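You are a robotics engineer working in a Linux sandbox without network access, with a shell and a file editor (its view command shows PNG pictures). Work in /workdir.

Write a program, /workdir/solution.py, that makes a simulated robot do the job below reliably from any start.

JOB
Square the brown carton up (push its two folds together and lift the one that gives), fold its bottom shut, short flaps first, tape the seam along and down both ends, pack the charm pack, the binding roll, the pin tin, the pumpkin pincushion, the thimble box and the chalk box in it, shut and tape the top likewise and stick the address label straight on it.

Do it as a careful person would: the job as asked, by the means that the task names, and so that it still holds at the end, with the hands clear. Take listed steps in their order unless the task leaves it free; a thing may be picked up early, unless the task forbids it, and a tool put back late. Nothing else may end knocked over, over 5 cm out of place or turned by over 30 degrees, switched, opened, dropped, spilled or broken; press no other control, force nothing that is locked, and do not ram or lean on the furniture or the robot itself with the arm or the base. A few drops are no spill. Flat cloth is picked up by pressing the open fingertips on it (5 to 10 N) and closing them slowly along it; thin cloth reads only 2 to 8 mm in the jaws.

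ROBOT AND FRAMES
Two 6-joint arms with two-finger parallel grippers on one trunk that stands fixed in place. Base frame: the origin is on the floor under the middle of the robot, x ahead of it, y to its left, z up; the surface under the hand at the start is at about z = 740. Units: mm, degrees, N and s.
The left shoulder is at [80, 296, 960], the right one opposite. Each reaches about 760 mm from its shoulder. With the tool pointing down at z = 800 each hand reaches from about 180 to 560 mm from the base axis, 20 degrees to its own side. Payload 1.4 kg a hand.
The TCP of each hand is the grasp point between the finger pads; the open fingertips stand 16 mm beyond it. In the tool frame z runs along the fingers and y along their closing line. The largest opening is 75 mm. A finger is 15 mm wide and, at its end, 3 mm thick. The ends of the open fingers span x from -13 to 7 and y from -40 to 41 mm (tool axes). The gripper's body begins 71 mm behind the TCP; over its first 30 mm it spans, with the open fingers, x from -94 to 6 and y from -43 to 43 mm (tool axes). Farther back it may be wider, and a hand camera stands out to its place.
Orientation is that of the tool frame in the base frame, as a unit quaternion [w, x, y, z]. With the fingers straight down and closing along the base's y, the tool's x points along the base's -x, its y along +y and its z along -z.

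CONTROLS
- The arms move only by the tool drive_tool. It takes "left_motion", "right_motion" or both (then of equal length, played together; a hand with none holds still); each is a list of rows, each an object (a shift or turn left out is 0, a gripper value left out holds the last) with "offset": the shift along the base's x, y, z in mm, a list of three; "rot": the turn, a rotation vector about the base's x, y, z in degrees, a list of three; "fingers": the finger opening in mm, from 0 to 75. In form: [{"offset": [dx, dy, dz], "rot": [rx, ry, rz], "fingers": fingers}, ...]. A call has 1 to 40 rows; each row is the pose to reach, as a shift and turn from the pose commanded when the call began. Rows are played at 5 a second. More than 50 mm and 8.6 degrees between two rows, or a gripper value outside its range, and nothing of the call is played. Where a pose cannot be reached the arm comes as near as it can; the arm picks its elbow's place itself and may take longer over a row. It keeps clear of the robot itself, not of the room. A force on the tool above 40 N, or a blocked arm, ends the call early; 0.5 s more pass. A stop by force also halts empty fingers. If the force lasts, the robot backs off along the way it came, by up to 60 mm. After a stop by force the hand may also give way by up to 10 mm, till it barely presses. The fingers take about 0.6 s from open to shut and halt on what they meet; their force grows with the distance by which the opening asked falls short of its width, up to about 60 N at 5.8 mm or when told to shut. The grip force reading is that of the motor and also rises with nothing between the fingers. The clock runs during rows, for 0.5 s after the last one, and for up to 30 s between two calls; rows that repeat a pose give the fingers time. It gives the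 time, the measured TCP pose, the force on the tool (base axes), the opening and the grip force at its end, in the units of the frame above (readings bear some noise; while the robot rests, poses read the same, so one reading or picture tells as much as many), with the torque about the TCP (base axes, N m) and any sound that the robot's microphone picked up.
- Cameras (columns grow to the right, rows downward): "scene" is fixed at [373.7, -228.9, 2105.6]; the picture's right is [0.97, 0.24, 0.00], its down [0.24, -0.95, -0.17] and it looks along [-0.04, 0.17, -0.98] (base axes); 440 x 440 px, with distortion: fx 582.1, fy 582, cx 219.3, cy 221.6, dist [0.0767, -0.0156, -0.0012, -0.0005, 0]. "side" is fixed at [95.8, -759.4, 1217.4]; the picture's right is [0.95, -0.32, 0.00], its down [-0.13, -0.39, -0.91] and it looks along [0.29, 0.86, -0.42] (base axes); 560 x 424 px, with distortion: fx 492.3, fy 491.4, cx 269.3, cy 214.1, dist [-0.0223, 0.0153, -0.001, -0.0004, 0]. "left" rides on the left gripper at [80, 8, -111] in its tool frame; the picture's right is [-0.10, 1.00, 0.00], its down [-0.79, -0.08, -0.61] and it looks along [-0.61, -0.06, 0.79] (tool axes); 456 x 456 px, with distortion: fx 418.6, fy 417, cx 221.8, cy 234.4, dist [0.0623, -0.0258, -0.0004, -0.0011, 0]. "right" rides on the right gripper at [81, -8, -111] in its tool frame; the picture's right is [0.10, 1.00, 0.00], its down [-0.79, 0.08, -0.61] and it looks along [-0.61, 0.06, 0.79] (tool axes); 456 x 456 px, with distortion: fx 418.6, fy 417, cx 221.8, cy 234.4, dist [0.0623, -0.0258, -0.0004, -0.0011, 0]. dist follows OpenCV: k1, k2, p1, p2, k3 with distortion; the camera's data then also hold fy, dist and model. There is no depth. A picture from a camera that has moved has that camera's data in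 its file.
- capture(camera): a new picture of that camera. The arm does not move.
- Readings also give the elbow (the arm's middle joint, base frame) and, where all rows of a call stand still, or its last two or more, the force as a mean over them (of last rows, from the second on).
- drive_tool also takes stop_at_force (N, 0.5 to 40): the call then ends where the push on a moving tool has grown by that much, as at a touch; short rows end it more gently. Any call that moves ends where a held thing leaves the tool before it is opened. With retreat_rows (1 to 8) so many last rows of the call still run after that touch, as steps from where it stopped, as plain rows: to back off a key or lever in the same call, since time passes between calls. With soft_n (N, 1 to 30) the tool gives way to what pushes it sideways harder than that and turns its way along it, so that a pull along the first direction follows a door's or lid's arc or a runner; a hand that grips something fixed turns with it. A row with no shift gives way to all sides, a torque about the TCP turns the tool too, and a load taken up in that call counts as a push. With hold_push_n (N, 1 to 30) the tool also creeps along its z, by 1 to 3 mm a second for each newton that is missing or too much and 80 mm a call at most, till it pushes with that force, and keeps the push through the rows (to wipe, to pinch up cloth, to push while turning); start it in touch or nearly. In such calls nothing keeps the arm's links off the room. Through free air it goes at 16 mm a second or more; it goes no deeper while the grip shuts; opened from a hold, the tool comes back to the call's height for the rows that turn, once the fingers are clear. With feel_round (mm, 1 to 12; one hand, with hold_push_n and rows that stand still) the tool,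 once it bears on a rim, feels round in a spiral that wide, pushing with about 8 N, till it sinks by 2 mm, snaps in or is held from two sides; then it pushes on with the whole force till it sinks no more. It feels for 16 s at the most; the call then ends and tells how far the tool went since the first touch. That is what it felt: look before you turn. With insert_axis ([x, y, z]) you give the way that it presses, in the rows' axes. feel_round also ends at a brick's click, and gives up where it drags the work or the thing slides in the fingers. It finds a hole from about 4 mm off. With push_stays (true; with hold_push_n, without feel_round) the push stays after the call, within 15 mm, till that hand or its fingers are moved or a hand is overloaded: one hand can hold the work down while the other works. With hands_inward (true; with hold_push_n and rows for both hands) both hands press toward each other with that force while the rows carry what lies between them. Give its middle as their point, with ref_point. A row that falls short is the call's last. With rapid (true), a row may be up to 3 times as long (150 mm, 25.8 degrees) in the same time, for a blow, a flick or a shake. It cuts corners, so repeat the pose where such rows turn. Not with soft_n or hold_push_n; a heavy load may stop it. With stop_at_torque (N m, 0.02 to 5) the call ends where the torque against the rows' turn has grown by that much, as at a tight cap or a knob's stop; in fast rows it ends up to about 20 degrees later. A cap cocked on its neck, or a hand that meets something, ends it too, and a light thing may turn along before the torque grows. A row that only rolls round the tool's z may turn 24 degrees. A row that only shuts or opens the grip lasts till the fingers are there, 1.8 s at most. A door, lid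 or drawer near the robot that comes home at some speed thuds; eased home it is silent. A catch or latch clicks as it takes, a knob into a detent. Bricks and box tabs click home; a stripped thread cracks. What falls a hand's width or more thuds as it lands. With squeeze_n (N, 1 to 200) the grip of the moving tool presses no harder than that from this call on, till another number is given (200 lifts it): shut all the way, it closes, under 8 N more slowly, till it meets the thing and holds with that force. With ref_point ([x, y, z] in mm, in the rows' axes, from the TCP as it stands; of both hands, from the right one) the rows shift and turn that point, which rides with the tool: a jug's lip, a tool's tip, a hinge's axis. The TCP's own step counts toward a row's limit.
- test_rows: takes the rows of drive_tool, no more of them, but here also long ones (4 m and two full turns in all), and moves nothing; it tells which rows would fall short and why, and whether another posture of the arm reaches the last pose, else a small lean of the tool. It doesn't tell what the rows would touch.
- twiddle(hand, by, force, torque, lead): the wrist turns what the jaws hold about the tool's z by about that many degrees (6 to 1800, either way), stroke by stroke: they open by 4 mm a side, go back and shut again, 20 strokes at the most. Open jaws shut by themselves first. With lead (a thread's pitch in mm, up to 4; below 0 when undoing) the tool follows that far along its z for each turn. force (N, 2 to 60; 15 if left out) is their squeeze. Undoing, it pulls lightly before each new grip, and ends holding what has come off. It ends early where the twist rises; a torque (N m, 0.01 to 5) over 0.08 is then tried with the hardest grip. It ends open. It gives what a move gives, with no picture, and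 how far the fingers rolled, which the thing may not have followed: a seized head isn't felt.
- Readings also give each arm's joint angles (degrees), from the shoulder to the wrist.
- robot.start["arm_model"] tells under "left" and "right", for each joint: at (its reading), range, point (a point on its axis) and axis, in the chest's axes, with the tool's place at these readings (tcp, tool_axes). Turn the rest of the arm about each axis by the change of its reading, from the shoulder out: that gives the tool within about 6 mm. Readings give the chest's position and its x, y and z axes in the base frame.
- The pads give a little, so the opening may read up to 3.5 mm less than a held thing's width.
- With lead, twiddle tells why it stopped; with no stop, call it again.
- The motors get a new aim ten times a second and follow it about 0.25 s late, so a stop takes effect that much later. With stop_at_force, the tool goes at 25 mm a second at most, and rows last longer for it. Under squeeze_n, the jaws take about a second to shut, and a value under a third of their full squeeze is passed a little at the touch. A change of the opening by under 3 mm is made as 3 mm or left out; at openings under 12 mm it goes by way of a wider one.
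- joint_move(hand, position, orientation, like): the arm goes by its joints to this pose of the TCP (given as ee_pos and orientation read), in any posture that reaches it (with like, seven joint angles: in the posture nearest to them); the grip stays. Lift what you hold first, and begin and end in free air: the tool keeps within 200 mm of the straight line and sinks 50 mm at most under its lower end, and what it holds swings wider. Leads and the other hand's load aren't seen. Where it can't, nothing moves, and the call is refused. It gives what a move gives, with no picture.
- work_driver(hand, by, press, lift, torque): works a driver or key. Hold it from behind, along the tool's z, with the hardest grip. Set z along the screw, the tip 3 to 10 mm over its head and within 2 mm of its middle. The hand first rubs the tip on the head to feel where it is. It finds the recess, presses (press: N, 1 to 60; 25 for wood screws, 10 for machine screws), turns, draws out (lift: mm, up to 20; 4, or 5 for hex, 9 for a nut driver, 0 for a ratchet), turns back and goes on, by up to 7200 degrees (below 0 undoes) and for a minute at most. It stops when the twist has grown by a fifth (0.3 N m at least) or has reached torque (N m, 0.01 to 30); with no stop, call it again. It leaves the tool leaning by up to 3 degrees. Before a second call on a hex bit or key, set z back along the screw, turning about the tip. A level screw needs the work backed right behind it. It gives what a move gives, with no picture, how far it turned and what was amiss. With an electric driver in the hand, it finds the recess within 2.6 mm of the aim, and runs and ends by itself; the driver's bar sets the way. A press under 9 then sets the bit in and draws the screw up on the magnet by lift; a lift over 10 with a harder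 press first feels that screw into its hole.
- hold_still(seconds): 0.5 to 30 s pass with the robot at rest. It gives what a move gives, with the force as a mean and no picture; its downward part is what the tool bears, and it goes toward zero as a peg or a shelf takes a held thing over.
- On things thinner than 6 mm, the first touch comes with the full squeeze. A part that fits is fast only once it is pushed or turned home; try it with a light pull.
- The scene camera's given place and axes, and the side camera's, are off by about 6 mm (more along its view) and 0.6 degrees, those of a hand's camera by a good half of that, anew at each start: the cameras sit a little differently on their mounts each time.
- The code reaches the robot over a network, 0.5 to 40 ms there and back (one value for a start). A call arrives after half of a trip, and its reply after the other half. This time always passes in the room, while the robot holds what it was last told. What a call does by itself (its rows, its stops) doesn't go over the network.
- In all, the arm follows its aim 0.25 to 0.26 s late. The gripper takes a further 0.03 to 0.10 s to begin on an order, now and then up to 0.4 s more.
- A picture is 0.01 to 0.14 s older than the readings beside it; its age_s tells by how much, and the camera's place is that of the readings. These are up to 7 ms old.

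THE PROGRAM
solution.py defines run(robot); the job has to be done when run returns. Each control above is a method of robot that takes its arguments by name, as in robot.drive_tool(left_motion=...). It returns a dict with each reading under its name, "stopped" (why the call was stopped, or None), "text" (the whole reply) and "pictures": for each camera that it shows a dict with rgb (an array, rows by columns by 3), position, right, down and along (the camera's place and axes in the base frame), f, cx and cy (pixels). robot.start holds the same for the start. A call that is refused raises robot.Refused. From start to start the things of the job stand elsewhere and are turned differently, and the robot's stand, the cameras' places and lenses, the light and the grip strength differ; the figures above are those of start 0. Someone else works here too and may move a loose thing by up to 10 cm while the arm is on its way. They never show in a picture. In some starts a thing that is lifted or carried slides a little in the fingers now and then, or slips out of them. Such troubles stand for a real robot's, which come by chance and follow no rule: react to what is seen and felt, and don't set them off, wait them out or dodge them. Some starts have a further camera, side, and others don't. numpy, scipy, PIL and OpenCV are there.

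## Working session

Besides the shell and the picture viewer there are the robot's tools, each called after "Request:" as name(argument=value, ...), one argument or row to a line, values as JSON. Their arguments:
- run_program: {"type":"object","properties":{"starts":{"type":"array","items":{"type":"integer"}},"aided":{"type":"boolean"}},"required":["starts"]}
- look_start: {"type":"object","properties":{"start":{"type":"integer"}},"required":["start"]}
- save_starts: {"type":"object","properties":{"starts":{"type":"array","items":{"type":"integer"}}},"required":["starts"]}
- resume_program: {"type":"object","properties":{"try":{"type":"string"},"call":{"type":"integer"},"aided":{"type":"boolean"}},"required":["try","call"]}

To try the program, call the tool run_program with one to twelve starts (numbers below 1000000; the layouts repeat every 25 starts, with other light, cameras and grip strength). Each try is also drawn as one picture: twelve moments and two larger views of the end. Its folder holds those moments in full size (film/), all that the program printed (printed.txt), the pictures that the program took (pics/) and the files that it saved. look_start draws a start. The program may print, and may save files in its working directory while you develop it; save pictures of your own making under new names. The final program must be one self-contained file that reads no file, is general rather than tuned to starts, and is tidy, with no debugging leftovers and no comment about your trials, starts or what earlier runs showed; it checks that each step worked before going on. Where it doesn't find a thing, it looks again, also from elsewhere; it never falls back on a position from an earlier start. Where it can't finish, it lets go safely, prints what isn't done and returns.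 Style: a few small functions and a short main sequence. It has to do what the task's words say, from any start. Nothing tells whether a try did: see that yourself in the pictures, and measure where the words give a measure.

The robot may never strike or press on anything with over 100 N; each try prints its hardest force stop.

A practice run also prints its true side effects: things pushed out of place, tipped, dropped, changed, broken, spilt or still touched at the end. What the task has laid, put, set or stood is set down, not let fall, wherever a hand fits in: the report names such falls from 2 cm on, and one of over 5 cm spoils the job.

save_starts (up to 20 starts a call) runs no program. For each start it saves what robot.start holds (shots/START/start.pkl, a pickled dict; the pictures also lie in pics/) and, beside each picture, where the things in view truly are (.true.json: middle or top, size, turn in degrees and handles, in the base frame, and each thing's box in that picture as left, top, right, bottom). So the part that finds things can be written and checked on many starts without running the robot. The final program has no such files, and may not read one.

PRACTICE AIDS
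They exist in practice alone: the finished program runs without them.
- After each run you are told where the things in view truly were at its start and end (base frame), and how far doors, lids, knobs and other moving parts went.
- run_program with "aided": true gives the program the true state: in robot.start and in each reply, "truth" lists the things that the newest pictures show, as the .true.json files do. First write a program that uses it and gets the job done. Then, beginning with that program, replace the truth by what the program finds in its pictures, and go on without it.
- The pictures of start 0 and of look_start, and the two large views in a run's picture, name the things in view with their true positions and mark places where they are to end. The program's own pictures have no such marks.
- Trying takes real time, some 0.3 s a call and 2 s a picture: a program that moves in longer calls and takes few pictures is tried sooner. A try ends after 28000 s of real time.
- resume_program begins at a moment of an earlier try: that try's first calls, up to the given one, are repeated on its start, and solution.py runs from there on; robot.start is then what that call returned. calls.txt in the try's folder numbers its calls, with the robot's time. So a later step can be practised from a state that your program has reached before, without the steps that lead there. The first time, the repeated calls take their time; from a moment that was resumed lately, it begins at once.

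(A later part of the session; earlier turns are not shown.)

Request:
run_program(
  starts=[217,218,219,220,221,223,224,225,226,227,228,229],
)

```text
start 217: the program ran to its end; ended at 1889 s after 827 calls; force stops 0; side effects: none; picture: runs/109_start217/film.png
truly, at the start (base frame, mm): brown carton middle [386.0, -224.0, 742.0], turned -63.0 degrees; charm pack middle [282.0, 85.0, 752.0], turned 153.0 degrees; brown carton inside top [346.0, -244.0, 813.0], turned -63.0 degrees; binding roll middle [403.0, 29.0, 759.0], turned -127.0 degrees; pin tin middle [341.0, -64.0, 750.0], turned 173.0 degrees; pumpkin pincushion middle [585.0, -154.0, 756.0], turned 53.0 degrees; thimble box middle [479.0, 102.0, 756.0], turned 88.0 degrees; chalk box middle [486.0, 4.0, 750.0], turned -109.0 degrees; address label middle [583.0, 55.0, 815.0], turned -97.0 degrees; brown carton left bottom flap middle [299.0, -235.0, 748.0], turned to 0.0 degrees (shut 90.0, open 0.0); brown carton front bottom flap middle [309.0, -263.0, 742.0], turned to 0.0 degrees (shut 90.0, open 0.0); brown carton left wall middle [373.0, -197.0, 748.0], turned to 2.0 degrees (shut 90.0, open 0.0); brown carton back bottom flap middle [372.0, -388.0, 751.0], turned to 0.0 degrees (shut 90.0, open 0.0); brown carton left top flap middle [446.0, -160.0, 748.0], turned to 0.0 degrees (shut 90.0, open 0.0); brown carton back wall middle [449.0, -349.0, 751.0], turned to 178.0 degrees (shut 90.0, open 0.0); brown carton front top flap middle [463.0, -186.0, 742.0], turned to 0.0 degrees (shut 90.0, open 0.0)
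truly, at the end (base frame, mm): brown carton middle [501.0, -161.0, 792.0], turned -52.0 degrees; charm pack middle [406.0, -158.0, 759.0], turned 39.0 degrees; brown carton inside top [445.0, -205.0, 748.0], turned -52.0 degrees; binding roll middle [416.0, -229.0, 762.0], turned 132.0 degrees; pin tin middle [418.0, -226.0, 792.0], turned 151.0 degrees; pumpkin pincushion middle [408.0, -152.0, 788.0], turned 64.0 degrees; thimble box middle [494.0, -247.0, 763.0], turned 38.0 degrees; chalk box middle [489.0, -241.0, 789.0], turned -52.0 degrees; address label middle [394.0, -198.0, 845.0], turned -142.0 degrees; red tape gun middle [426.0, -597.0, 769.0], turned 1.0 degrees; brown carton back wall middle [388.0, -250.0, 792.0], turned to 90.2 degrees (shut 90.0, open 0.0); brown carton back top flap middle [416.0, -228.0, 843.0], turned to 90.2 degrees (shut 90.0, open 0.0); brown carton right top flap middle [486.0, -257.0, 839.0], turned to 89.9 degrees (shut 90.0, open 0.0); brown carton right wall middle [508.0, -285.0, 792.0], turned to 89.8 degrees (shut 90.0, open 0.0); swift arm middle [418.0, -743.0, 748.0], turned 0.0 degrees; brown carton back bottom flap middle [416.0, -228.0, 742.0], turned to 90.0 degrees (shut 90.0, open 0.0)
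truly, parts that move: brown carton left bottom flap turns from 90 (shut) to 0 (open) degrees: 0 at the start, -0.2 to 132 on the way, 89.7 at the end; brown carton front bottom flap turns from 90 (shut) to 0 (open) degrees: 0 at the start, -0.8 to 90.4 on the way, 90 at the end; brown carton left wall turns from 90 (shut) to 0 (open) degrees: 2 at the start, 2 to 101.3 on the way, 89.8 at the end; brown carton back bottom flap turns from 90 (shut) to 0 (open) degrees: 0 at the start, -0.2 to 90.3 on the way, 90 at the end; brown carton left top flap turns from 90 (shut) to 0 (open) degrees: 0 at the start, -0.5 to 122.5 on the way, 89.9 at the end; brown carton back wall turns from 90 (shut) to 0 (open) degrees: 178 at the start, 45 to 178 on the way, 90.2 at the end; brown carton front top flap turns from 90 (shut) to 0 (open) degrees: 0 at the start, 0 to 90.3 on the way, 90.2 at the end; brown carton right bottom flap turns from 90 (shut) to 0 (open) degrees: -0 at the start, -0 to 136 on the way, 89.7 at the end
The job is done.

start 218: the program ran to its end; ended at 1763 s after 793 calls; force stops 0; side effects: none; picture: runs/109_start218/film.png
truly, at the start (base frame, mm): brown carton middle [317.0, -196.0, 742.0], turned -86.0 degrees; charm pack middle [260.0, -40.0, 752.0], turned -27.0 degrees; brown carton inside top [272.0, -199.0, 813.0], turned -86.0 degrees; binding roll middle [306.0, 85.0, 759.0], turned 108.0 degrees; pin tin middle [343.0, -21.0, 750.0], turned -87.0 degrees; pumpkin pincushion middle [374.0, 173.0, 756.0], turned 48.0 degrees; thimble box middle [416.0, -17.0, 756.0], turned -31.0 degrees; chalk box middle [537.0, -34.0, 750.0], turned 61.0 degrees; address label middle [592.0, 107.0, 815.0], turned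 -105.0 degrees; brown carton back wall middle [326.0, -336.0, 751.0], turned to 178.0 degrees (shut 90.0, open 0.0); brown carton back bottom flap middle [240.0, -342.0, 751.0], turned to 0.0 degrees (shut 90.0, open 0.0); brown carton left wall middle [315.0, -166.0, 748.0], turned to 2.0 degrees (shut 90.0, open 0.0); brown carton front bottom flap middle [231.0, -202.0, 742.0], turned to 0.0 degrees (shut 90.0, open 0.0); brown carton left bottom flap middle [233.0, -172.0, 748.0], turned to 0.0 degrees (shut 90.0, open 0.0); brown carton right wall middle [328.0, -366.0, 744.0], turned to 2.0 degrees (shut 90.0, open 0.0); brown carton right bottom flap middle [245.0, -371.0, 744.0], turned to -0.0 degrees (shut 90.0, open 0.0)
truly, at the end (base frame, mm): brown carton middle [509.0, -152.0, 792.0], turned -59.0 degrees; charm pack middle [413.0, -134.0, 759.0], turned -148.0 degrees; brown carton inside top [448.0, -189.0, 748.0], turned -59.0 degrees; binding roll middle [414.0, -215.0, 762.0], turned -180.0 degrees; pin tin middle [413.0, -211.0, 792.0], turned -75.0 degrees; pumpkin pincushion middle [423.0, -142.0, 788.0], turned -133.0 degrees; thimble box middle [497.0, -244.0, 763.0], turned -59.0 degrees; chalk box middle [493.0, -238.0, 789.0], turned 120.0 degrees; address label middle [398.0, -177.0, 845.0], turned -150.0 degrees; red tape gun middle [441.0, -541.0, 769.0], turned 13.0 degrees; brown carton back wall middle [387.0, -227.0, 792.0], turned to 90.2 degrees (shut 90.0, open 0.0); brown carton back top flap middle [417.0, -208.0, 843.0], turned to 90.3 degrees (shut 90.0, open 0.0); brown carton right top flap middle [482.0, -246.0, 839.0], turned to 89.9 degrees (shut 90.0, open 0.0); swift arm middle [418.0, -693.0, 748.0], turned 0.0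 degrees; brown carton right wall middle [501.0, -276.0, 792.0], turned to 89.8 degrees (shut 90.0, open 0.0); brown carton back bottom flap middle [417.0, -208.0, 742.0], turned to 90.0 degrees (shut 90.0, open 0.0)
truly, parts that move: brown carton back wall turns from 90 (shut) to 0 (open) degrees: 178 at the start, 45 to 178 on the way, 90.2 at the end; brown carton back bottom flap turns from 90 (shut) to 0 (open) degrees: 0 at the start, -2.2 to 90.3 on the way, 90 at the end; brown carton left wall turns from 90 (shut) to 0 (open) degrees: 2 at the start, 2 to 103.2 on the way, 89.8 at the end; brown carton front bottom flap turns from 90 (shut) to 0 (open) degrees: 0 at the start, -1.1 to 90.4 on the way, 90 at the end; brown carton left bottom flap turns from 90 (shut) to 0 (open) degrees: 0 at the start, -0.4 to 137.7 on the way, 89.7 at the end; brown carton right wall turns from 90 (shut) to 0 (open) degrees: 2 at the start, 2 to 135 on the way, 89.8 at the end; brown carton right bottom flap turns from 90 (shut) to 0 (open) degrees: -0 at the start, -0.1 to 128.1 on the way, 89.7 at the end; brown carton right top flap turns from 90 (shut) to 0 (open) degrees: -0 at the start, -0 to 125.3 on the way, 89.9 at the end
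The job is done.

start 219: the program ran to its end; ended at 2282 s after 1023 calls; force stops 0; side effects: none; picture: runs/109_start219/film.png
truly, at the start (base frame, mm): brown carton middle [357.0, -50.0, 742.0], turned -94.0 degrees; charm pack middle [248.0, 114.0, 752.0], turned 161.0 degrees; brown carton inside top [312.0, -47.0, 813.0], turned -94.0 degrees; binding roll middle [259.0, 202.0, 759.0], turned 93.0 degrees; pin tin middle [339.0, 117.0, 750.0], turned -2.0 degrees; pumpkin pincushion middle [305.0, 291.0, 756.0], turned 30.0 degrees; thimble box middle [420.0, 145.0, 756.0], turned -44.0 degrees; chalk box middle [404.0, 274.0, 750.0], turned -149.0 degrees; address label middle [560.0, 246.0, 815.0], turned -97.0 degrees; brown carton left bottom flap middle [276.0, -15.0, 748.0], turned to 0.0 degrees (shut 90.0, open 0.0); brown carton front bottom flap middle [271.0, -45.0, 742.0], turned to 0.0 degrees (shut 90.0, open 0.0); brown carton left wall middle [359.0, -20.0, 748.0], turned to 2.0 degrees (shut 90.0, open 0.0); brown carton back bottom flap middle [262.0, -184.0, 751.0], turned to 0.0 degrees (shut 90.0, open 0.0); brown carton back wall middle [348.0, -190.0, 751.0], turned to 178.0 degrees (shut 90.0, open 0.0); brown carton left top flap middle [441.0, -25.0, 748.0], turned to 0.0 degrees (shut 90.0, open 0.0); brown carton front top flap middle [443.0, -55.0, 742.0], turned to 0.0 degrees (shut 90.0, open 0.0)
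truly, at the end (base frame, mm): brown carton middle [496.0, -137.0, 792.0], turned -56.0 degrees; charm pack middle [399.0, -122.0, 759.0], turned 123.0 degrees; brown carton inside top [436.0, -177.0, 748.0], turned -56.0 degrees; binding roll middle [410.0, -197.0, 762.0], turned 46.0 degrees; pin tin middle [402.0, -197.0, 792.0], turned 10.0 degrees; pumpkin pincushion middle [409.0, -126.0, 788.0], turned 169.0 degrees; thimble box middle [487.0, -230.0, 763.0], turned 34.0 degrees; chalk box middle [481.0, -222.0, 789.0], turned 128.0 degrees; address label middle [385.0, -166.0, 845.0], turned -147.0 degrees; swift arm middle [367.0, -545.0, 748.0], turned -1.0 degrees; red tape gun middle [397.0, -454.0, 773.0], turned -13.0 degrees; swift arm middle [368.0, -605.0, 748.0], turned 0.0 degrees; upper swift foot middle [368.0, -670.0, 750.0], turned 0.0 degrees; brown carton back wall middle [377.0, -218.0, 792.0], turned to 90.4 degrees (shut 90.0, open 0.0); brown carton back top flap middle [407.0, -198.0, 843.0], turned to 90.2 degrees (shut 90.0, open 0.0); brown carton right top flap middle [473.0, -232.0, 839.0], turned to 89.9 degrees (shut 90.0, open 0.0)
truly, parts that move: brown carton left bottom flap turns from 90 (shut) to 0 (open) degrees: 0 at the start, -0.4 to 131.5 on the way, 89.7 at the end; brown carton front bottom flap turns from 90 (shut) to 0 (open) degrees: 0 at the start, -1.4 to 90.4 on the way, 90 at the end; brown carton left wall turns from 90 (shut) to 0 (open) degrees: 2 at the start, 2 to 102.6 on the way, 89.6 at the end; brown carton back bottom flap turns from 90 (shut) to 0 (open) degrees: 0 at the start, 0 to 90.1 on the way, 90 at the end; brown carton back wall turns from 90 (shut) to 0 (open) degrees: 178 at the start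, 45 to 178 on the way, 90.4 at the end; brown carton left top flap turns from 90 (shut) to 0 (open) degrees: 0 at the start, -0.8 to 119.4 on the way, 89.9 at the end; brown carton front top flap turns from 90 (shut) to 0 (open) degrees: 0 at the start, -0.7 to 90.2 on the way, 90 at the end; brown carton back top flap turns from 90 (shut) to 0 (open) degrees: 0 at the start, -1 to 90.4 on the way, 90.2 at the end
The job is done.

start 220: the program ran to its end; ended at 1902 s after 851 calls; force stops 0; side effects: none; picture: runs/109_start220/film.png
truly, at the start (base frame, mm): brown carton middle [398.0, -75.0, 742.0], turned -90.0 degrees; charm pack middle [275.0, 146.0, 752.0], turned 33.0 degrees; brown carton inside top [353.0, -75.0, 813.0], turned -90.0 degrees; binding roll middle [262.0, 243.0, 759.0], turned 66.0 degrees; pin tin middle [462.0, 104.0, 750.0], turned -123.0 degrees; pumpkin pincushion middle [428.0, 255.0, 756.0], turned 57.0 degrees; thimble box middle [598.0, 255.0, 756.0], turned -144.0 degrees; chalk box middle [512.0, 217.0, 750.0], turned 5.0 degrees; address label middle [581.0, 155.0, 815.0], turned -90.0 degrees; brown carton left bottom flap middle [316.0, -45.0, 748.0], turned to 0.0 degrees (shut 90.0, open 0.0); brown carton front bottom flap middle [312.0, -75.0, 742.0], turned to 0.0 degrees (shut 90.0, open 0.0); brown carton back bottom flap middle [312.0, -215.0, 751.0], turned to 0.0 degrees (shut 90.0, open 0.0); brown carton left wall middle [398.0, -45.0, 748.0], turned to 2.0 degrees (shut 90.0, open 0.0); brown carton back wall middle [398.0, -215.0, 751.0], turned to 178.0 degrees (shut 90.0, open 0.0); brown carton left top flap middle [480.0, -45.0, 748.0], turned to 0.0 degrees (shut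 90.0, open 0.0); brown carton front top flap middle [484.0, -75.0, 742.0], turned to 0.0 degrees (shut 90.0, open 0.0)
truly, at the end (base frame, mm): brown carton middle [514.0, -150.0, 792.0], turned -55.0 degrees; charm pack middle [416.0, -138.0, 759.0], turned -144.0 degrees; brown carton inside top [455.0, -192.0, 748.0], turned -55.0 degrees; binding roll middle [429.0, -216.0, 762.0], turned 143.0 degrees; pin tin middle [428.0, -216.0, 792.0], turned -105.0 degrees; pumpkin pincushion middle [417.0, -130.0, 788.0], turned 44.0 degrees; thimble box middle [511.0, -234.0, 763.0], turned -141.0 degrees; chalk box middle [507.0, -231.0, 789.0], turned -52.0 degrees; address label middle [405.0, -182.0, 845.0], turned -143.0 degrees; red tape gun middle [432.0, -416.0, 769.0], turned 10.0 degrees; swift arm middle [418.0, -593.0, 748.0], turned 0.0 degrees; swift arm middle [418.0, -655.0, 748.0], turned 0.0 degrees; brown carton back wall middle [397.0, -234.0, 792.0], turned to 90.4 degrees (shut 90.0, open 0.0); brown carton back top flap middle [426.0, -213.0, 843.0], turned to 90.2 degrees (shut 90.0, open 0.0); brown carton right top flap middle [494.0, -246.0, 839.0], turned to 89.9 degrees (shut 90.0, open 0.0); upper swift foot middle [418.0, -720.0, 750.0], turned 0.0 degrees
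truly, parts that move: brown carton left bottom flap turns from 90 (shut) to 0 (open) degrees: 0 at the start, -0.9 to 138 on the way, 89.7 at the end; brown carton front bottom flap turns from 90 (shut) to 0 (open) degrees: 0 at the start, -1.5 to 90.4 on the way, 90 at the end; brown carton back bottom flap turns from 90 (shut) to 0 (open) degrees: 0 at the start, -3 to 90.3 on the way, 90 at the end; brown carton left wall turns from 90 (shut) to 0 (open) degrees: 2 at the start, 2 to 102.2 on the way, 89.6 at the end; brown carton back wall turns from 90 (shut) to 0 (open) degrees: 178 at the start, 45 to 178 on the way, 90.4 at the end; brown carton left top flap turns from 90 (shut) to 0 (open) degrees: 0 at the start, -1.6 to 125.7 on the way, 89.9 at the end; brown carton front top flap turns from 90 (shut) to 0 (open) degrees: 0 at the start, -0.5 to 90.3 on the way, 90.2 at the end; brown carton back top flap turns from 90 (shut) to 0 (open) degrees: 0 at the start, -0.7 to 90.4 on the way, 90.2 at the end
The job is done.

start 221: the program ran to its end; ended at 1897 s after 845 calls; force stops 0; side effects: none; picture: runs/109_start221/film.png
truly, at the start (base frame, mm): brown carton middle [451.0, -205.0, 742.0], turned -107.0 degrees; charm pack middle [295.0, -52.0, 752.0], turned 54.0 degrees; brown carton inside top [409.0, -192.0, 813.0], turned -107.0 degrees; binding roll middle [289.0, 79.0, 759.0], turned 39.0 degrees; pin tin middle [317.0, 171.0, 750.0], turned 160.0 degrees; pumpkin pincushion middle [405.0, 79.0, 756.0], turned -69.0 degrees; thimble box middle [513.0, 86.0, 756.0], turned -19.0 degrees; chalk box middle [588.0, -73.0, 750.0], turned -34.0 degrees; address label middle [624.0, 86.0, 815.0], turned -115.0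 degrees; brown carton left bottom flap middle [381.0, -152.0, 748.0], turned to 0.0 degrees (shut 90.0, open 0.0); brown carton front bottom flap middle [369.0, -180.0, 742.0], turned to 0.0 degrees (shut 90.0, open 0.0); brown carton back bottom flap middle [328.0, -313.0, 751.0], turned to 0.0 degrees (shut 90.0, open 0.0); brown carton left wall middle [460.0, -176.0, 748.0], turned to 2.0 degrees (shut 90.0, open 0.0); brown carton right bottom flap middle [323.0, -343.0, 744.0], turned to -0.0 degrees (shut 90.0, open 0.0); brown carton back wall middle [410.0, -339.0, 751.0], turned to 178.0 degrees (shut 90.0, open 0.0); brown carton left top flap middle [539.0, -200.0, 748.0], turned to 0.0 degrees (shut 90.0, open 0.0)
truly, at the end (base frame, mm): brown carton middle [495.0, -156.0, 792.0], turned -54.0 degrees; charm pack middle [398.0, -148.0, 759.0], turned -144.0 degrees; brown carton inside top [437.0, -198.0, 748.0], turned -54.0 degrees; binding roll middle [408.0, -225.0, 762.0], turned 116.0 degrees; pin tin middle [406.0, -226.0, 792.0], turned -125.0 degrees; pumpkin pincushion middle [404.0, -147.0, 788.0], turned 77.0 degrees; thimble box middle [498.0, -256.0, 763.0], turned 37.0 degrees; chalk box middle [475.0, -224.0, 773.0], turned -53.0 degrees; address label middle [382.0, -189.0, 845.0], turned -146.0 degrees; red tape gun middle [456.0, -536.0, 769.0], turned -3.0 degrees; brown carton back wall middle [380.0, -242.0, 792.0], turned to 90.6 degrees (shut 90.0, open 0.0); brown carton back top flap middle [409.0, -221.0, 843.0], turned to 90.3 degrees (shut 90.0, open 0.0); brown carton right top flap middle [476.0, -252.0, 839.0], turned to 89.9 degrees (shut 90.0, open 0.0); swift arm middle [418.0, -693.0, 748.0], turned 0.0 degrees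; brown carton right wall middle [497.0, -281.0, 792.0], turned to 89.4 degrees (shut 90.0, open 0.0); brown carton back bottom flap middle [409.0, -221.0, 742.0], turned to 90.0 degrees (shut 90.0, open 0.0)
truly, parts that move: brown carton left bottom flap turns from 90 (shut) to 0 (open) degrees: 0 at the start, -0.1 to 132.2 on the way, 89.7 at the end; brown carton front bottom flap turns from 90 (shut) to 0 (open) degrees: 0 at the start, -1.8 to 90.4 on the way, 90 at the end; brown carton back bottom flap turns from 90 (shut) to 0 (open) degrees: 0 at the start, -0.2 to 90.3 on the way, 90 at the end; brown carton left wall turns from 90 (shut) to 0 (open) degrees: 2 at the start, 2 to 103.1 on the way, 89.4 at the end; brown carton right bottom flap turns from 90 (shut) to 0 (open) degrees: -0 at the start, -0 to 134.6 on the way, 89.7 at the end; brown carton back wall turns from 90 (shut) to 0 (open) degrees: 178 at the start, 45 to 178 on the way, 90.6 at the end; brown carton left top flap turns from 90 (shut) to 0 (open) degrees: 0 at the start, -0.1 to 121.6 on the way, 89.9 at the end; brown carton back top flap turns from 90 (shut) to 0 (open) degrees: 0 at the start, -0.9 to 90.4 on the way, 90.3 at the end
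The job is done.

start 223: the program ran to its end; ended at 2093 s after 942 calls; force stops 0; side effects: none; picture: runs/109_start223/film.png
truly, at the start (base frame, mm): brown carton middle [427.0, -111.0, 742.0], turned -86.0 degrees; charm pack middle [390.0, 44.0, 752.0], turned 77.0 degrees; brown carton inside top [383.0, -115.0, 813.0], turned -86.0 degrees; binding roll middle [288.0, 202.0, 759.0], turned 51.0 degrees; pin tin middle [397.0, 133.0, 750.0], turned 104.0 degrees; pumpkin pincushion middle [510.0, 176.0, 756.0], turned -98.0 degrees; thimble box middle [507.0, 258.0, 756.0], turned 38.0 degrees; chalk box middle [244.0, -28.0, 750.0], turned -90.0 degrees; address label middle [586.0, 187.0, 815.0], turned -89.0 degrees; brown carton left bottom flap middle [343.0, -88.0, 748.0], turned to 0.0 degrees (shut 90.0, open 0.0); brown carton front bottom flap middle [341.0, -118.0, 742.0], turned to 0.0 degrees (shut 90.0, open 0.0); brown carton left wall middle [425.0, -81.0, 748.0], turned to 2.0 degrees (shut 90.0, open 0.0); brown carton back bottom flap middle [352.0, -257.0, 751.0], turned to 0.0 degrees (shut 90.0, open 0.0); brown carton right bottom flap middle [358.0, -287.0, 744.0], turned to -0.0 degrees (shut 90.0, open 0.0); brown carton back wall middle [438.0, -251.0, 751.0], turned to 178.0 degrees (shut 90.0, open 0.0); brown carton left top flap middle [507.0, -75.0, 748.0], turned to 0.0 degrees (shut 90.0, open 0.0)
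truly, at the end (base frame, mm): brown carton middle [503.0, -156.0, 792.0], turned -54.0 degrees; charm pack middle [403.0, -144.0, 759.0], turned -144.0 degrees; brown carton inside top [445.0, -198.0, 748.0], turned -54.0 degrees; binding roll middle [412.0, -223.0, 762.0], turned 127.0 degrees; pin tin middle [413.0, -220.0, 792.0], turned 180.0 degrees; pumpkin pincushion middle [410.0, -143.0, 788.0], turned -42.0 degrees; thimble box middle [497.0, -249.0, 763.0], turned 124.0 degrees; chalk box middle [491.0, -243.0, 789.0], turned -54.0 degrees; address label middle [396.0, -189.0, 845.0], turned -143.0 degrees; red tape gun middle [408.0, -436.0, 769.0], turned 9.0 degrees; swift arm middle [418.0, -593.0, 748.0], turned 0.0 degrees; swift arm middle [418.0, -655.0, 748.0], turned 0.0 degrees; brown carton back wall middle [386.0, -240.0, 792.0], turned to 90.1 degrees (shut 90.0, open 0.0); brown carton back top flap middle [415.0, -219.0, 843.0], turned to 90.3 degrees (shut 90.0, open 0.0); brown carton right top flap middle [483.0, -252.0, 839.0], turned to 89.9 degrees (shut 90.0, open 0.0); upper swift foot middle [418.0, -720.0, 750.0], turned 0.0 degrees
truly, parts that move: brown carton left bottom flap turns from 90 (shut) to 0 (open) degrees: 0 at the start, -0.9 to 132.8 on the way, 89.7 at the end; brown carton front bottom flap turns from 90 (shut) to 0 (open) degrees: 0 at the start, -1.6 to 90.3 on the way, 90 at the end; brown carton left wall turns from 90 (shut) to 0 (open) degrees: 2 at the start, 2 to 102.5 on the way, 89.9 at the end; brown carton back bottom flap turns from 90 (shut) to 0 (open) degrees: 0 at the start, -4.8 to 90.3 on the way, 90 at the end; brown carton right bottom flap turns from 90 (shut) to 0 (open) degrees: -0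 at the start, -0 to 135 on the way, 89.7 at the end; brown carton back wall turns from 90 (shut) to 0 (open) degrees: 178 at the start, 45 to 178 on the way, 90.1 at the end; brown carton left top flap turns from 90 (shut) to 0 (open) degrees: 0 at the start, -1.2 to 123.1 on the way, 89.9 at the end; brown carton back top flap turns from 90 (shut) to 0 (open) degrees: 0 at the start, -1.5 to 90.4 on the way, 90.3 at the end
The job is done.

start 224: the program ran to its end; ended at 1934 s after 894 calls; force stops 0; side effects: none; picture: runs/109_start224/film.png
truly, at the start (base frame, mm): brown carton middle [375.0, -35.0, 742.0], turned -70.0 degrees; charm pack middle [530.0, 193.0, 752.0], turned 83.0 degrees; brown carton inside top [333.0, -50.0, 813.0], turned -70.0 degrees; binding roll middle [445.0, 200.0, 759.0], turned 106.0 degrees; pin tin middle [361.0, 306.0, 750.0], turned 142.0 degrees; pumpkin pincushion middle [363.0, 141.0, 756.0], turned -92.0 degrees; thimble box middle [610.0, 60.0, 756.0], turned -49.0 degrees; chalk box middle [599.0, 281.0, 750.0], turned -105.0 degrees; address label middle [681.0, 193.0, 815.0], turned -86.0 degrees; brown carton left bottom flap middle [287.0, -35.0, 748.0], turned to 0.0 degrees (shut 90.0, open 0.0); brown carton front bottom flap middle [294.0, -64.0, 742.0], turned to 0.0 degrees (shut 90.0, open 0.0); brown carton left wall middle [365.0, -6.0, 748.0], turned to 2.0 degrees (shut 90.0, open 0.0); brown carton back bottom flap middle [342.0, -196.0, 751.0], turned to 0.0 degrees (shut 90.0, open 0.0); brown carton back wall middle [423.0, -166.0, 751.0], turned to 178.0 degrees (shut 90.0, open 0.0); brown carton left top flap middle [442.0, 22.0, 748.0], turned to 0.0 degrees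 (shut 90.0, open 0.0); brown carton right bottom flap middle [356.0, -223.0, 744.0], turned to -0.0 degrees (shut 90.0, open 0.0)
truly, at the end (base frame, mm): 
truly, parts that move: brown carton left bottom flap turns from 90 (shut) to 0 (open) degrees: 0 at the start, 0 to 133.8 on the way, 89.7 at the end; brown carton front bottom flap turns from 90 (shut) to 0 (open) degrees: 0 at the start, -1.4 to 90.4 on the way, 90 at the end; brown carton left wall turns from 90 (shut) to 0 (open) degrees: 2 at the start, 2 to 103.7 on the way, 89.9 at the end; brown carton back bottom flap turns from 90 (shut) to 0 (open) degrees: 0 at the start, -1.2 to 90.3 on the way, 90 at the end; brown carton back wall turns from 90 (shut) to 0 (open) degrees: 178 at the start, 45 to 178 on the way, 90.1 at the end; brown carton left top flap turns from 90 (shut) to 0 (open) degrees: 0 at the start, -0.4 to 121.9 on the way, 89.9 at the end; brown carton right bottom flap turns from 90 (shut) to 0 (open) degrees: -0 at the start, -0.3 to 135.9 on the way, 89.7 at the end; brown carton right wall turns from 90 (shut) to 0 (open) degrees: 2 at the start, 2 to 135 on the way, 89.9 at the end
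The job is done.

start 225: the program ran to its end; ended at 2241 s after 1030 calls; force stops 0; side effects: none; picture: runs/109_start225/film.png
truly, at the start (base frame, mm): brown carton middle [348.0, -25.0, 742.0], turned -90.0 degrees; charm pack middle [253.0, 155.0, 752.0], turned -90.0 degrees; brown carton inside top [303.0, -25.0, 813.0], turned -90.0 degrees; binding roll middle [266.0, 282.0, 759.0], turned 173.0 degrees; pin tin middle [343.0, 155.0, 750.0], turned -90.0 degrees; pumpkin pincushion middle [458.0, 222.0, 756.0], turned -61.0 degrees; thimble box middle [541.0, 300.0, 756.0], turned -100.0 degrees; chalk box middle [433.0, 312.0, 750.0], turned -172.0 degrees; address label middle [531.0, 205.0, 815.0], turned -90.0 degrees; brown carton left bottom flap middle [266.0, 5.0, 748.0], turned to 0.0 degrees (shut 90.0, open 0.0); brown carton front bottom flap middle [262.0, -25.0, 742.0], turned to 0.0 degrees (shut 90.0, open 0.0); brown carton left wall middle [348.0, 5.0, 748.0], turned to 2.0 degrees (shut 90.0, open 0.0); brown carton back bottom flap middle [262.0, -165.0, 751.0], turned to 0.0 degrees (shut 90.0, open 0.0); brown carton back wall middle [348.0, -165.0, 751.0], turned to 178.0 degrees (shut 90.0, open 0.0); brown carton left top flap middle [430.0, 5.0, 748.0], turned to 0.0 degrees (shut 90.0, open 0.0); brown carton front top flap middle [434.0, -25.0, 742.0], turned to 0.0 degrees (shut 90.0, open 0.0)
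truly, at the end (base frame, mm): brown carton middle [515.0, -88.0, 792.0], turned -49.0 degrees; charm pack middle [406.0, -95.0, 759.0], turned 129.0 degrees; brown carton inside top [461.0, -135.0, 748.0], turned -49.0 degrees; binding roll middle [442.0, -153.0, 762.0], turned 179.0 degrees; pin tin middle [449.0, -146.0, 792.0], turned -120.0 degrees; pumpkin pincushion middle [408.0, -87.0, 788.0], turned 18.0 degrees; thimble box middle [505.0, -183.0, 763.0], turned 40.0 degrees; chalk box middle [500.0, -183.0, 789.0], turned -50.0 degrees; address label middle [407.0, -128.0, 845.0], turned -139.0 degrees; swift arm middle [368.0, -543.0, 748.0], turned 0.0 degrees; swift arm middle [368.0, -605.0, 748.0], turned 0.0 degrees; red tape gun middle [382.0, -364.0, 769.0], turned 9.0 degrees; upper swift foot middle [368.0, -670.0, 750.0], turned 0.0 degrees; brown carton back wall middle [407.0, -183.0, 792.0], turned to 90.4 degrees (shut 90.0, open 0.0); brown carton back top flap middle [434.0, -160.0, 843.0], turned to 90.2 degrees (shut 90.0, open 0.0); brown carton right top flap middle [504.0, -185.0, 839.0], turned to 89.9 degrees (shut 90.0, open 0.0)
truly, parts that move: brown carton left bottom flap turns from 90 (shut) to 0 (open) degrees: 0 at the start, -0.7 to 129.2 on the way, 89.7 at the end; brown carton front bottom flap turns from 90 (shut) to 0 (open) degrees: 0 at the start, -0.7 to 90.4 on the way, 90 at the end; brown carton left wall turns from 90 (shut) to 0 (open) degrees: 2 at the start, 2 to 102.9 on the way, 89.6 at the end; brown carton back bottom flap turns from 90 (shut) to 0 (open) degrees: 0 at the start, -5.5 to 90.3 on the way, 90 at the end; brown carton back wall turns from 90 (shut) to 0 (open) degrees: 178 at the start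, 45 to 178 on the way, 90.4 at the end; brown carton left top flap turns from 90 (shut) to 0 (open) degrees: 0 at the start, -0.8 to 125.2 on the way, 89.9 at the end; brown carton front top flap turns from 90 (shut) to 0 (open) degrees: 0 at the start, -0.4 to 90.3 on the way, 90.2 at the end; brown carton back top flap turns from 90 (shut) to 0 (open) degrees: 0 at the start, -0.7 to 90.3 on the way, 90.2 at the end
Trouble: an arm was stopped
Trouble: an arm was stopped
Trouble: an arm was stopped
Trouble: the gun is not back in its place
The job is done.

start 226: the program ran to its end; ended at 2040 s after 930 calls; force stops 0; side effects: none; picture: runs/109_start226/film.png
truly, at the start (base frame, mm): brown carton middle [464.0, -28.0, 742.0], turned -22.0 degrees; charm pack middle [396.0, 222.0, 752.0], turned -69.0 degrees; brown carton inside top [447.0, -69.0, 813.0], turned -22.0 degrees; binding roll middle [434.0, 320.0, 759.0], turned -98.0 degrees; pin tin middle [542.0, 158.0, 750.0], turned 95.0 degrees; pumpkin pincushion middle [478.0, 228.0, 756.0], turned -90.0 degrees; thimble box middle [369.0, 325.0, 756.0], turned -84.0 degrees; chalk box middle [578.0, 315.0, 750.0], turned -157.0 degrees; address label middle [625.0, 195.0, 815.0], turned -98.0 degrees; brown carton left bottom flap middle [405.0, -93.0, 748.0], turned to 0.0 degrees (shut 90.0, open 0.0); brown carton left wall middle [436.0, -16.0, 748.0], turned to 2.0 degrees (shut 90.0, open 0.0); brown carton front bottom flap middle [431.0, -108.0, 742.0], turned to 0.0 degrees (shut 90.0, open 0.0); brown carton left top flap middle [467.0, 60.0, 748.0], turned to 0.0 degrees (shut 90.0, open 0.0); brown carton front top flap middle [496.0, 52.0, 742.0],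 turned to 0.0 degrees (shut 90.0, open 0.0); brown carton back bottom flap middle [561.0, -160.0, 751.0], turned to 0.0 degrees (shut 90.0, open 0.0); brown carton back wall middle [593.0, -80.0, 751.0], turned to 178.0 degrees (shut 90.0, open 0.0)
truly, at the end (base frame, mm): brown carton middle [478.0, -143.0, 792.0], turned -56.0 degrees; charm pack middle [379.0, -123.0, 759.0], turned -145.0 degrees; brown carton inside top [418.0, -182.0, 748.0], turned -56.0 degrees; binding roll middle [384.0, -202.0, 762.0], turned 134.0 degrees; pin tin middle [385.0, -197.0, 792.0], turned -133.0 degrees; pumpkin pincushion middle [384.0, -117.0, 788.0], turned 49.0 degrees; thimble box middle [464.0, -233.0, 763.0], turned 41.0 degrees; chalk box middle [460.0, -229.0, 789.0], turned 121.0 degrees; address label middle [367.0, -169.0, 845.0], turned -146.0 degrees; brown carton back wall middle [358.0, -223.0, 792.0], turned to 90.3 degrees (shut 90.0, open 0.0); brown carton back top flap middle [388.0, -203.0, 843.0], turned to 90.3 degrees (shut 90.0, open 0.0); brown carton right top flap middle [454.0, -238.0, 839.0], turned to 89.9 degrees (shut 90.0, open 0.0); swift arm middle [518.0, -543.0, 748.0], turned 0.0 degrees; brown carton right wall middle [474.0, -268.0, 792.0], turned to 89.7 degrees (shut 90.0, open 0.0); swift arm middle [518.0, -605.0, 748.0], turned 0.0 degrees; brown carton back bottom flap middle [388.0, -203.0, 742.0], turned to 90.0 degrees (shut 90.0, open 0.0)
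truly, parts that move: brown carton left bottom flap turns from 90 (shut) to 0 (open) degrees: 0 at the start, -0.8 to 127.5 on the way, 89.7 at the end; brown carton left wall turns from 90 (shut) to 0 (open) degrees: 2 at the start, 2 to 103.8 on the way, 89.7 at the end; brown carton front bottom flap turns from 90 (shut) to 0 (open) degrees: 0 at the start, -0.8 to 90.3 on the way, 90 at the end; brown carton left top flap turns from 90 (shut) to 0 (open) degrees: 0 at the start, -1.3 to 127 on the way, 89.9 at the end; brown carton front top flap turns from 90 (shut) to 0 (open) degrees: 0 at the start, -0.8 to 90.3 on the way, 90.2 at the end; brown carton back bottom flap turns from 90 (shut) to 0 (open) degrees: 0 at the start, -4.1 to 90.3 on the way, 90 at the end; brown carton back wall turns from 90 (shut) to 0 (open) degrees: 178 at the start, 45 to 178 on the way, 90.3 at the end; brown carton back top flap turns from 90 (shut) to 0 (open) degrees: 0 at the start, -1.5 to 90.4 on the way, 90.3 at the end
The job is done.

start 227: the program ran to its end; ended at 2045 s after 912 calls; force stops 0; side effects: none; picture: runs/109_start227/film.png
truly, at the start (base frame, mm): brown carton middle [498.0, -199.0, 742.0], turned -112.0 degrees; charm pack middle [481.0, -40.0, 752.0], turned -3.0 degrees; brown carton inside top [457.0, -182.0, 813.0], turned -112.0 degrees; binding roll middle [403.0, 49.0, 759.0], turned 14.0 degrees; pin tin middle [510.0, 64.0, 750.0], turned 35.0 degrees; pumpkin pincushion middle [529.0, 160.0, 756.0], turned -86.0 degrees; thimble box middle [636.0, -56.0, 756.0], turned -116.0 degrees; chalk box middle [632.0, 58.0, 750.0], turned -110.0 degrees; address label middle [722.0, 67.0, 815.0], turned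 -95.0 degrees; brown carton left bottom flap middle [433.0, -140.0, 748.0], turned to 0.0 degrees (shut 90.0, open 0.0); brown carton front bottom flap middle [418.0, -166.0, 742.0], turned to 0.0 degrees (shut 90.0, open 0.0); brown carton back bottom flap middle [366.0, -296.0, 751.0], turned to 0.0 degrees (shut 90.0, open 0.0); brown carton right bottom flap middle [358.0, -326.0, 744.0], turned to -0.0 degrees (shut 90.0, open 0.0); brown carton left wall middle [510.0, -171.0, 748.0], turned to 2.0 degrees (shut 90.0, open 0.0); brown carton back wall middle [446.0, -328.0, 751.0], turned to 178.0 degrees (shut 90.0, open 0.0); brown carton right wall middle [435.0, -357.0, 744.0], turned to 2.0 degrees (shut 90.0, open 0.0)
truly, at the end (base frame, mm): brown carton middle [511.0, -161.0, 792.0], turned -56.0 degrees; charm pack middle [416.0, -148.0, 759.0], turned -56.0 degrees; brown carton inside top [452.0, -201.0, 748.0], turned -56.0 degrees; binding roll middle [420.0, -228.0, 762.0], turned 109.0 degrees; pin tin middle [425.0, -226.0, 792.0], turned 50.0 degrees; pumpkin pincushion middle [424.0, -151.0, 788.0], turned 138.0 degrees; thimble box middle [503.0, -251.0, 763.0], turned -56.0 degrees; chalk box middle [500.0, -247.0, 789.0], turned -56.0 degrees; address label middle [399.0, -188.0, 845.0], turned -149.0 degrees; brown carton back wall middle [392.0, -241.0, 792.0], turned to 90.2 degrees (shut 90.0, open 0.0); brown carton back top flap middle [422.0, -222.0, 843.0], turned to 90.3 degrees (shut 90.0, open 0.0); brown carton right top flap middle [489.0, -256.0, 839.0], turned to 89.9 degrees (shut 90.0, open 0.0); red tape gun middle [520.0, -530.0, 769.0], turned 6.0 degrees; brown carton right wall middle [509.0, -286.0, 792.0], turned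 to 89.8 degrees (shut 90.0, open 0.0); brown carton back bottom flap middle [422.0, -222.0, 742.0], turned to 90.0 degrees (shut 90.0, open 0.0); brown carton left top flap middle [415.0, -146.0, 839.0], turned to 89.9 degrees (shut 90.0, open 0.0)
truly, parts that move: brown carton left bottom flap turns from 90 (shut) to 0 (open) degrees: 0 at the start, -0.1 to 131.2 on the way, 89.7 at the end; brown carton front bottom flap turns from 90 (shut) to 0 (open) degrees: 0 at the start, -1.5 to 90.4 on the way, 90 at the end; brown carton back bottom flap turns from 90 (shut) to 0 (open) degrees: 0 at the start, -0.7 to 90.3 on the way, 90 at the end; brown carton right bottom flap turns from 90 (shut) to 0 (open) degrees: -0 at the start, -0 to 134 on the way, 89.7 at the end; brown carton left wall turns from 90 (shut) to 0 (open) degrees: 2 at the start, 2 to 103.8 on the way, 89.8 at the end; brown carton back wall turns from 90 (shut) to 0 (open) degrees: 178 at the start, 45 to 178 on the way, 90.2 at the end; brown carton right wall turns from 90 (shut) to 0 (open) degrees: 2 at the start, 2 to 135 on the way, 89.8 at the end; brown carton right top flap turns from 90 (shut) to 0 (open) degrees: -0 at the start, -0 to 125.1 on the way, 89.9 at the end
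The job is done.

start 228: the program ran to its end; ended at 1940 s after 861 calls; force stops 0; side effects: none; picture: runs/109_start228/film.png
truly, at the start (base frame, mm): brown carton middle [498.0, -175.0, 742.0], turned -90.0 degrees; charm pack middle [384.0, 23.0, 752.0], turned -13.0 degrees; brown carton inside top [453.0, -175.0, 813.0], turned -90.0 degrees; binding roll middle [478.0, 148.0, 759.0], turned -145.0 degrees; pin tin middle [574.0, -16.0, 750.0], turned -160.0 degrees; pumpkin pincushion middle [458.0, -25.0, 756.0], turned -83.0 degrees; thimble box middle [363.0, 166.0, 756.0], turned 77.0 degrees; chalk box middle [592.0, 70.0, 750.0], turned 57.0 degrees; address label middle [681.0, 55.0, 815.0], turned -90.0 degrees; brown carton left bottom flap middle [416.0, -145.0, 748.0], turned to 0.0 degrees (shut 90.0, open 0.0); brown carton front bottom flap middle [412.0, -175.0, 742.0], turned to 0.0 degrees (shut 90.0, open 0.0); brown carton back bottom flap middle [412.0, -315.0, 751.0], turned to 0.0 degrees (shut 90.0, open 0.0); brown carton left wall middle [498.0, -145.0, 748.0], turned to 2.0 degrees (shut 90.0, open 0.0); brown carton right bottom flap middle [415.0, -345.0, 744.0], turned to -0.0 degrees (shut 90.0, open 0.0); brown carton back wall middle [498.0, -315.0, 751.0], turned to 178.0 degrees (shut 90.0, open 0.0); brown carton right wall middle [498.0, -345.0, 744.0], turned to 2.0 degrees (shut 90.0, open 0.0)
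truly, at the end (base frame, mm): brown carton middle [510.0, -159.0, 792.0], turned -53.0 degrees; charm pack middle [409.0, -147.0, 759.0], turned -144.0 degrees; brown carton inside top [452.0, -202.0, 748.0], turned -53.0 degrees; binding roll middle [426.0, -226.0, 762.0], turned -165.0 degrees; pin tin middle [425.0, -226.0, 792.0], turned 152.0 degrees; pumpkin pincushion middle [414.0, -144.0, 788.0], turned -47.0 degrees; thimble box middle [506.0, -247.0, 763.0], turned -142.0 degrees; chalk box middle [506.0, -246.0, 789.0], turned 127.0 degrees; address label middle [400.0, -193.0, 845.0], turned -144.0 degrees; brown carton back wall middle [395.0, -246.0, 792.0], turned to 90.4 degrees (shut 90.0, open 0.0); brown carton back top flap middle [423.0, -225.0, 843.0], turned to 90.2 degrees (shut 90.0, open 0.0); brown carton right top flap middle [492.0, -256.0, 839.0], turned to 89.9 degrees (shut 90.0, open 0.0); red tape gun middle [533.0, -518.0, 769.0], turned 10.0 degrees; brown carton right wall middle [513.0, -284.0, 792.0], turned to 89.6 degrees (shut 90.0, open 0.0); brown carton back bottom flap middle [423.0, -225.0, 742.0], turned to 90.0 degrees (shut 90.0, open 0.0); brown carton left top flap middle [413.0, -150.0, 839.0], turned to 89.9 degrees (shut 90.0, open 0.0)
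truly, parts that move: brown carton left bottom flap turns from 90 (shut) to 0 (open) degrees: 0 at the start, -0.5 to 135.8 on the way, 89.7 at the end; brown carton front bottom flap turns from 90 (shut) to 0 (open) degrees: 0 at the start, -1.4 to 90.4 on the way, 90 at the end; brown carton back bottom flap turns from 90 (shut) to 0 (open) degrees: 0 at the start, -1.1 to 90.3 on the way, 90 at the end; brown carton left wall turns from 90 (shut) to 0 (open) degrees: 2 at the start, 2 to 102.4 on the way, 89.6 at the end; brown carton right bottom flap turns from 90 (shut) to 0 (open) degrees: -0 at the start, -0 to 129.5 on the way, 89.7 at the end; brown carton back wall turns from 90 (shut) to 0 (open) degrees: 178 at the start, 45 to 178 on the way, 90.4 at the end; brown carton right wall turns from 90 (shut) to 0 (open) degrees: 2 at the start, 2 to 135 on the way, 89.6 at the end; brown carton left top flap turns from 90 (shut) to 0 (open) degrees: 0 at the start, -0.3 to 124.3 on the way, 89.9 at the end
The job is done.

start 229: the program ran to its end; ended at 1837 s after 836 calls; force stops 0; side effects: none; picture: runs/109_start229/film.png
truly, at the start (base frame, mm): brown carton middle [398.0, -125.0, 742.0], turned -90.0 degrees; charm pack middle [352.0, 219.0, 752.0], turned -178.0 degrees; brown carton inside top [353.0, -125.0, 813.0], turned -90.0 degrees; binding roll middle [249.0, 203.0, 759.0], turned 144.0 degrees; pin tin middle [254.0, 98.0, 750.0], turned 20.0 degrees; pumpkin pincushion middle [513.0, 156.0, 756.0], turned -88.0 degrees; thimble box middle [449.0, 29.0, 756.0], turned -137.0 degrees; chalk box middle [591.0, -58.0, 750.0], turned 12.0 degrees; address label middle [581.0, 105.0, 815.0], turned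 -90.0 degrees; brown carton left bottom flap middle [316.0, -95.0, 748.0], turned to 0.0 degrees (shut 90.0, open 0.0); brown carton front bottom flap middle [312.0, -125.0, 742.0], turned to 0.0 degrees (shut 90.0, open 0.0); brown carton left wall middle [398.0, -95.0, 748.0], turned to 2.0 degrees (shut 90.0, open 0.0); brown carton back bottom flap middle [312.0, -265.0, 751.0], turned to 0.0 degrees (shut 90.0, open 0.0); brown carton left top flap middle [480.0, -95.0, 748.0], turned to 0.0 degrees (shut 90.0, open 0.0); brown carton back wall middle [398.0, -265.0, 751.0], turned to 178.0 degrees (shut 90.0, open 0.0); brown carton front top flap middle [484.0, -125.0, 742.0], turned to 0.0 degrees (shut 90.0, open 0.0)
truly, at the end (base frame, mm): brown carton middle [495.0, -149.0, 792.0], turned -55.0 degrees; charm pack middle [401.0, -139.0, 759.0], turned 36.0 degrees; brown carton inside top [436.0, -190.0, 748.0], turned -55.0 degrees; binding roll middle [407.0, -217.0, 762.0], turned -140.0 degrees; pin tin middle [410.0, -211.0, 792.0], turned -24.0 degrees; pumpkin pincushion middle [408.0, -139.0, 788.0], turned 156.0 degrees; thimble box middle [488.0, -240.0, 763.0], turned -55.0 degrees; chalk box middle [485.0, -234.0, 789.0], turned 125.0 degrees; address label middle [388.0, -180.0, 845.0], turned -144.0 degrees; red tape gun middle [436.0, -465.0, 769.0], turned 10.0 degrees; swift arm middle [418.0, -643.0, 748.0], turned 0.0 degrees; brown carton back wall middle [378.0, -232.0, 792.0], turned to 90.5 degrees (shut 90.0, open 0.0); brown carton back top flap middle [407.0, -211.0, 843.0], turned to 90.2 degrees (shut 90.0, open 0.0); brown carton right top flap middle [474.0, -245.0, 839.0], turned to 89.9 degrees (shut 90.0, open 0.0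); swift arm middle [418.0, -705.0, 748.0], turned 0.0 degrees; brown carton right wall middle [495.0, -274.0, 792.0], turned to 89.5 degrees (shut 90.0, open 0.0)
truly, parts that move: brown carton left bottom flap turns from 90 (shut) to 0 (open) degrees: 0 at the start, -0.2 to 134.6 on the way, 89.7 at the end; brown carton front bottom flap turns from 90 (shut) to 0 (open) degrees: 0 at the start, -1.4 to 90.4 on the way, 90 at the end; brown carton left wall turns from 90 (shut) to 0 (open) degrees: 2 at the start, 2 to 102.6 on the way, 89.5 at the end; brown carton back bottom flap turns from 90 (shut) to 0 (open) degrees: 0 at the start, -4.2 to 90.3 on the way, 90 at the end; brown carton left top flap turns from 90 (shut) to 0 (open) degrees: 0 at the start, -0.3 to 121 on the way, 89.9 at the end; brown carton back wall turns from 90 (shut) to 0 (open) degrees: 178 at the start, 45 to 178 on the way, 90.5 at the end; brown carton front top flap turns from 90 (shut) to 0 (open) degrees: 0 at the start, -0.8 to 90.3 on the way, 90.2 at the end; brown carton right bottom flap turns from 90 (shut) to 0 (open) degrees: -0 at the start, -0 to 136.1 on the way, 89.7 at the end
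The job is done.
```

```bash
cd /workdir && cmp solution.py final_a.py
```

```text
(no output)
```

```bash
cd /workdir && cmp solution.py final_a.py && echo same; ls runs/109_start224 runs/109_start224/film; ls runs/109_start224/pics | tail -8; tail -12 runs/109_start224/calls.txt | cut -c1-160
```

```text
same
runs/109_start224:
calls.txt
film
film.png
pics
printed.txt
solution.py

runs/109_start224/film:
00_0s.png
01_114s.png
02_365s.png
03_618s.png
04_872s.png
05_1054s.png
06_1272s.png
07_1431s.png
08_1610s.png
09_1784s.png
10_1904s.png
11_1934s.png
920_scene.json
920_scene.png
922_right.json
922_right.png
935_right.json
935_right.png
936_scene.json
936_scene.png
883 1917.8 s drive_tool
884 1920.0 s drive_tool
885 1921.5 s drive_tool
886 1923.6 s drive_tool
887 1924.7 s drive_tool
888 1926.2 s drive_tool
889 1927.8 s drive_tool
890 1929.7 s drive_tool
891 1930.7 s hold_still
892 1930.7 s capture
893 1930.7 s capture
894 1933.6 s drive_tool
```

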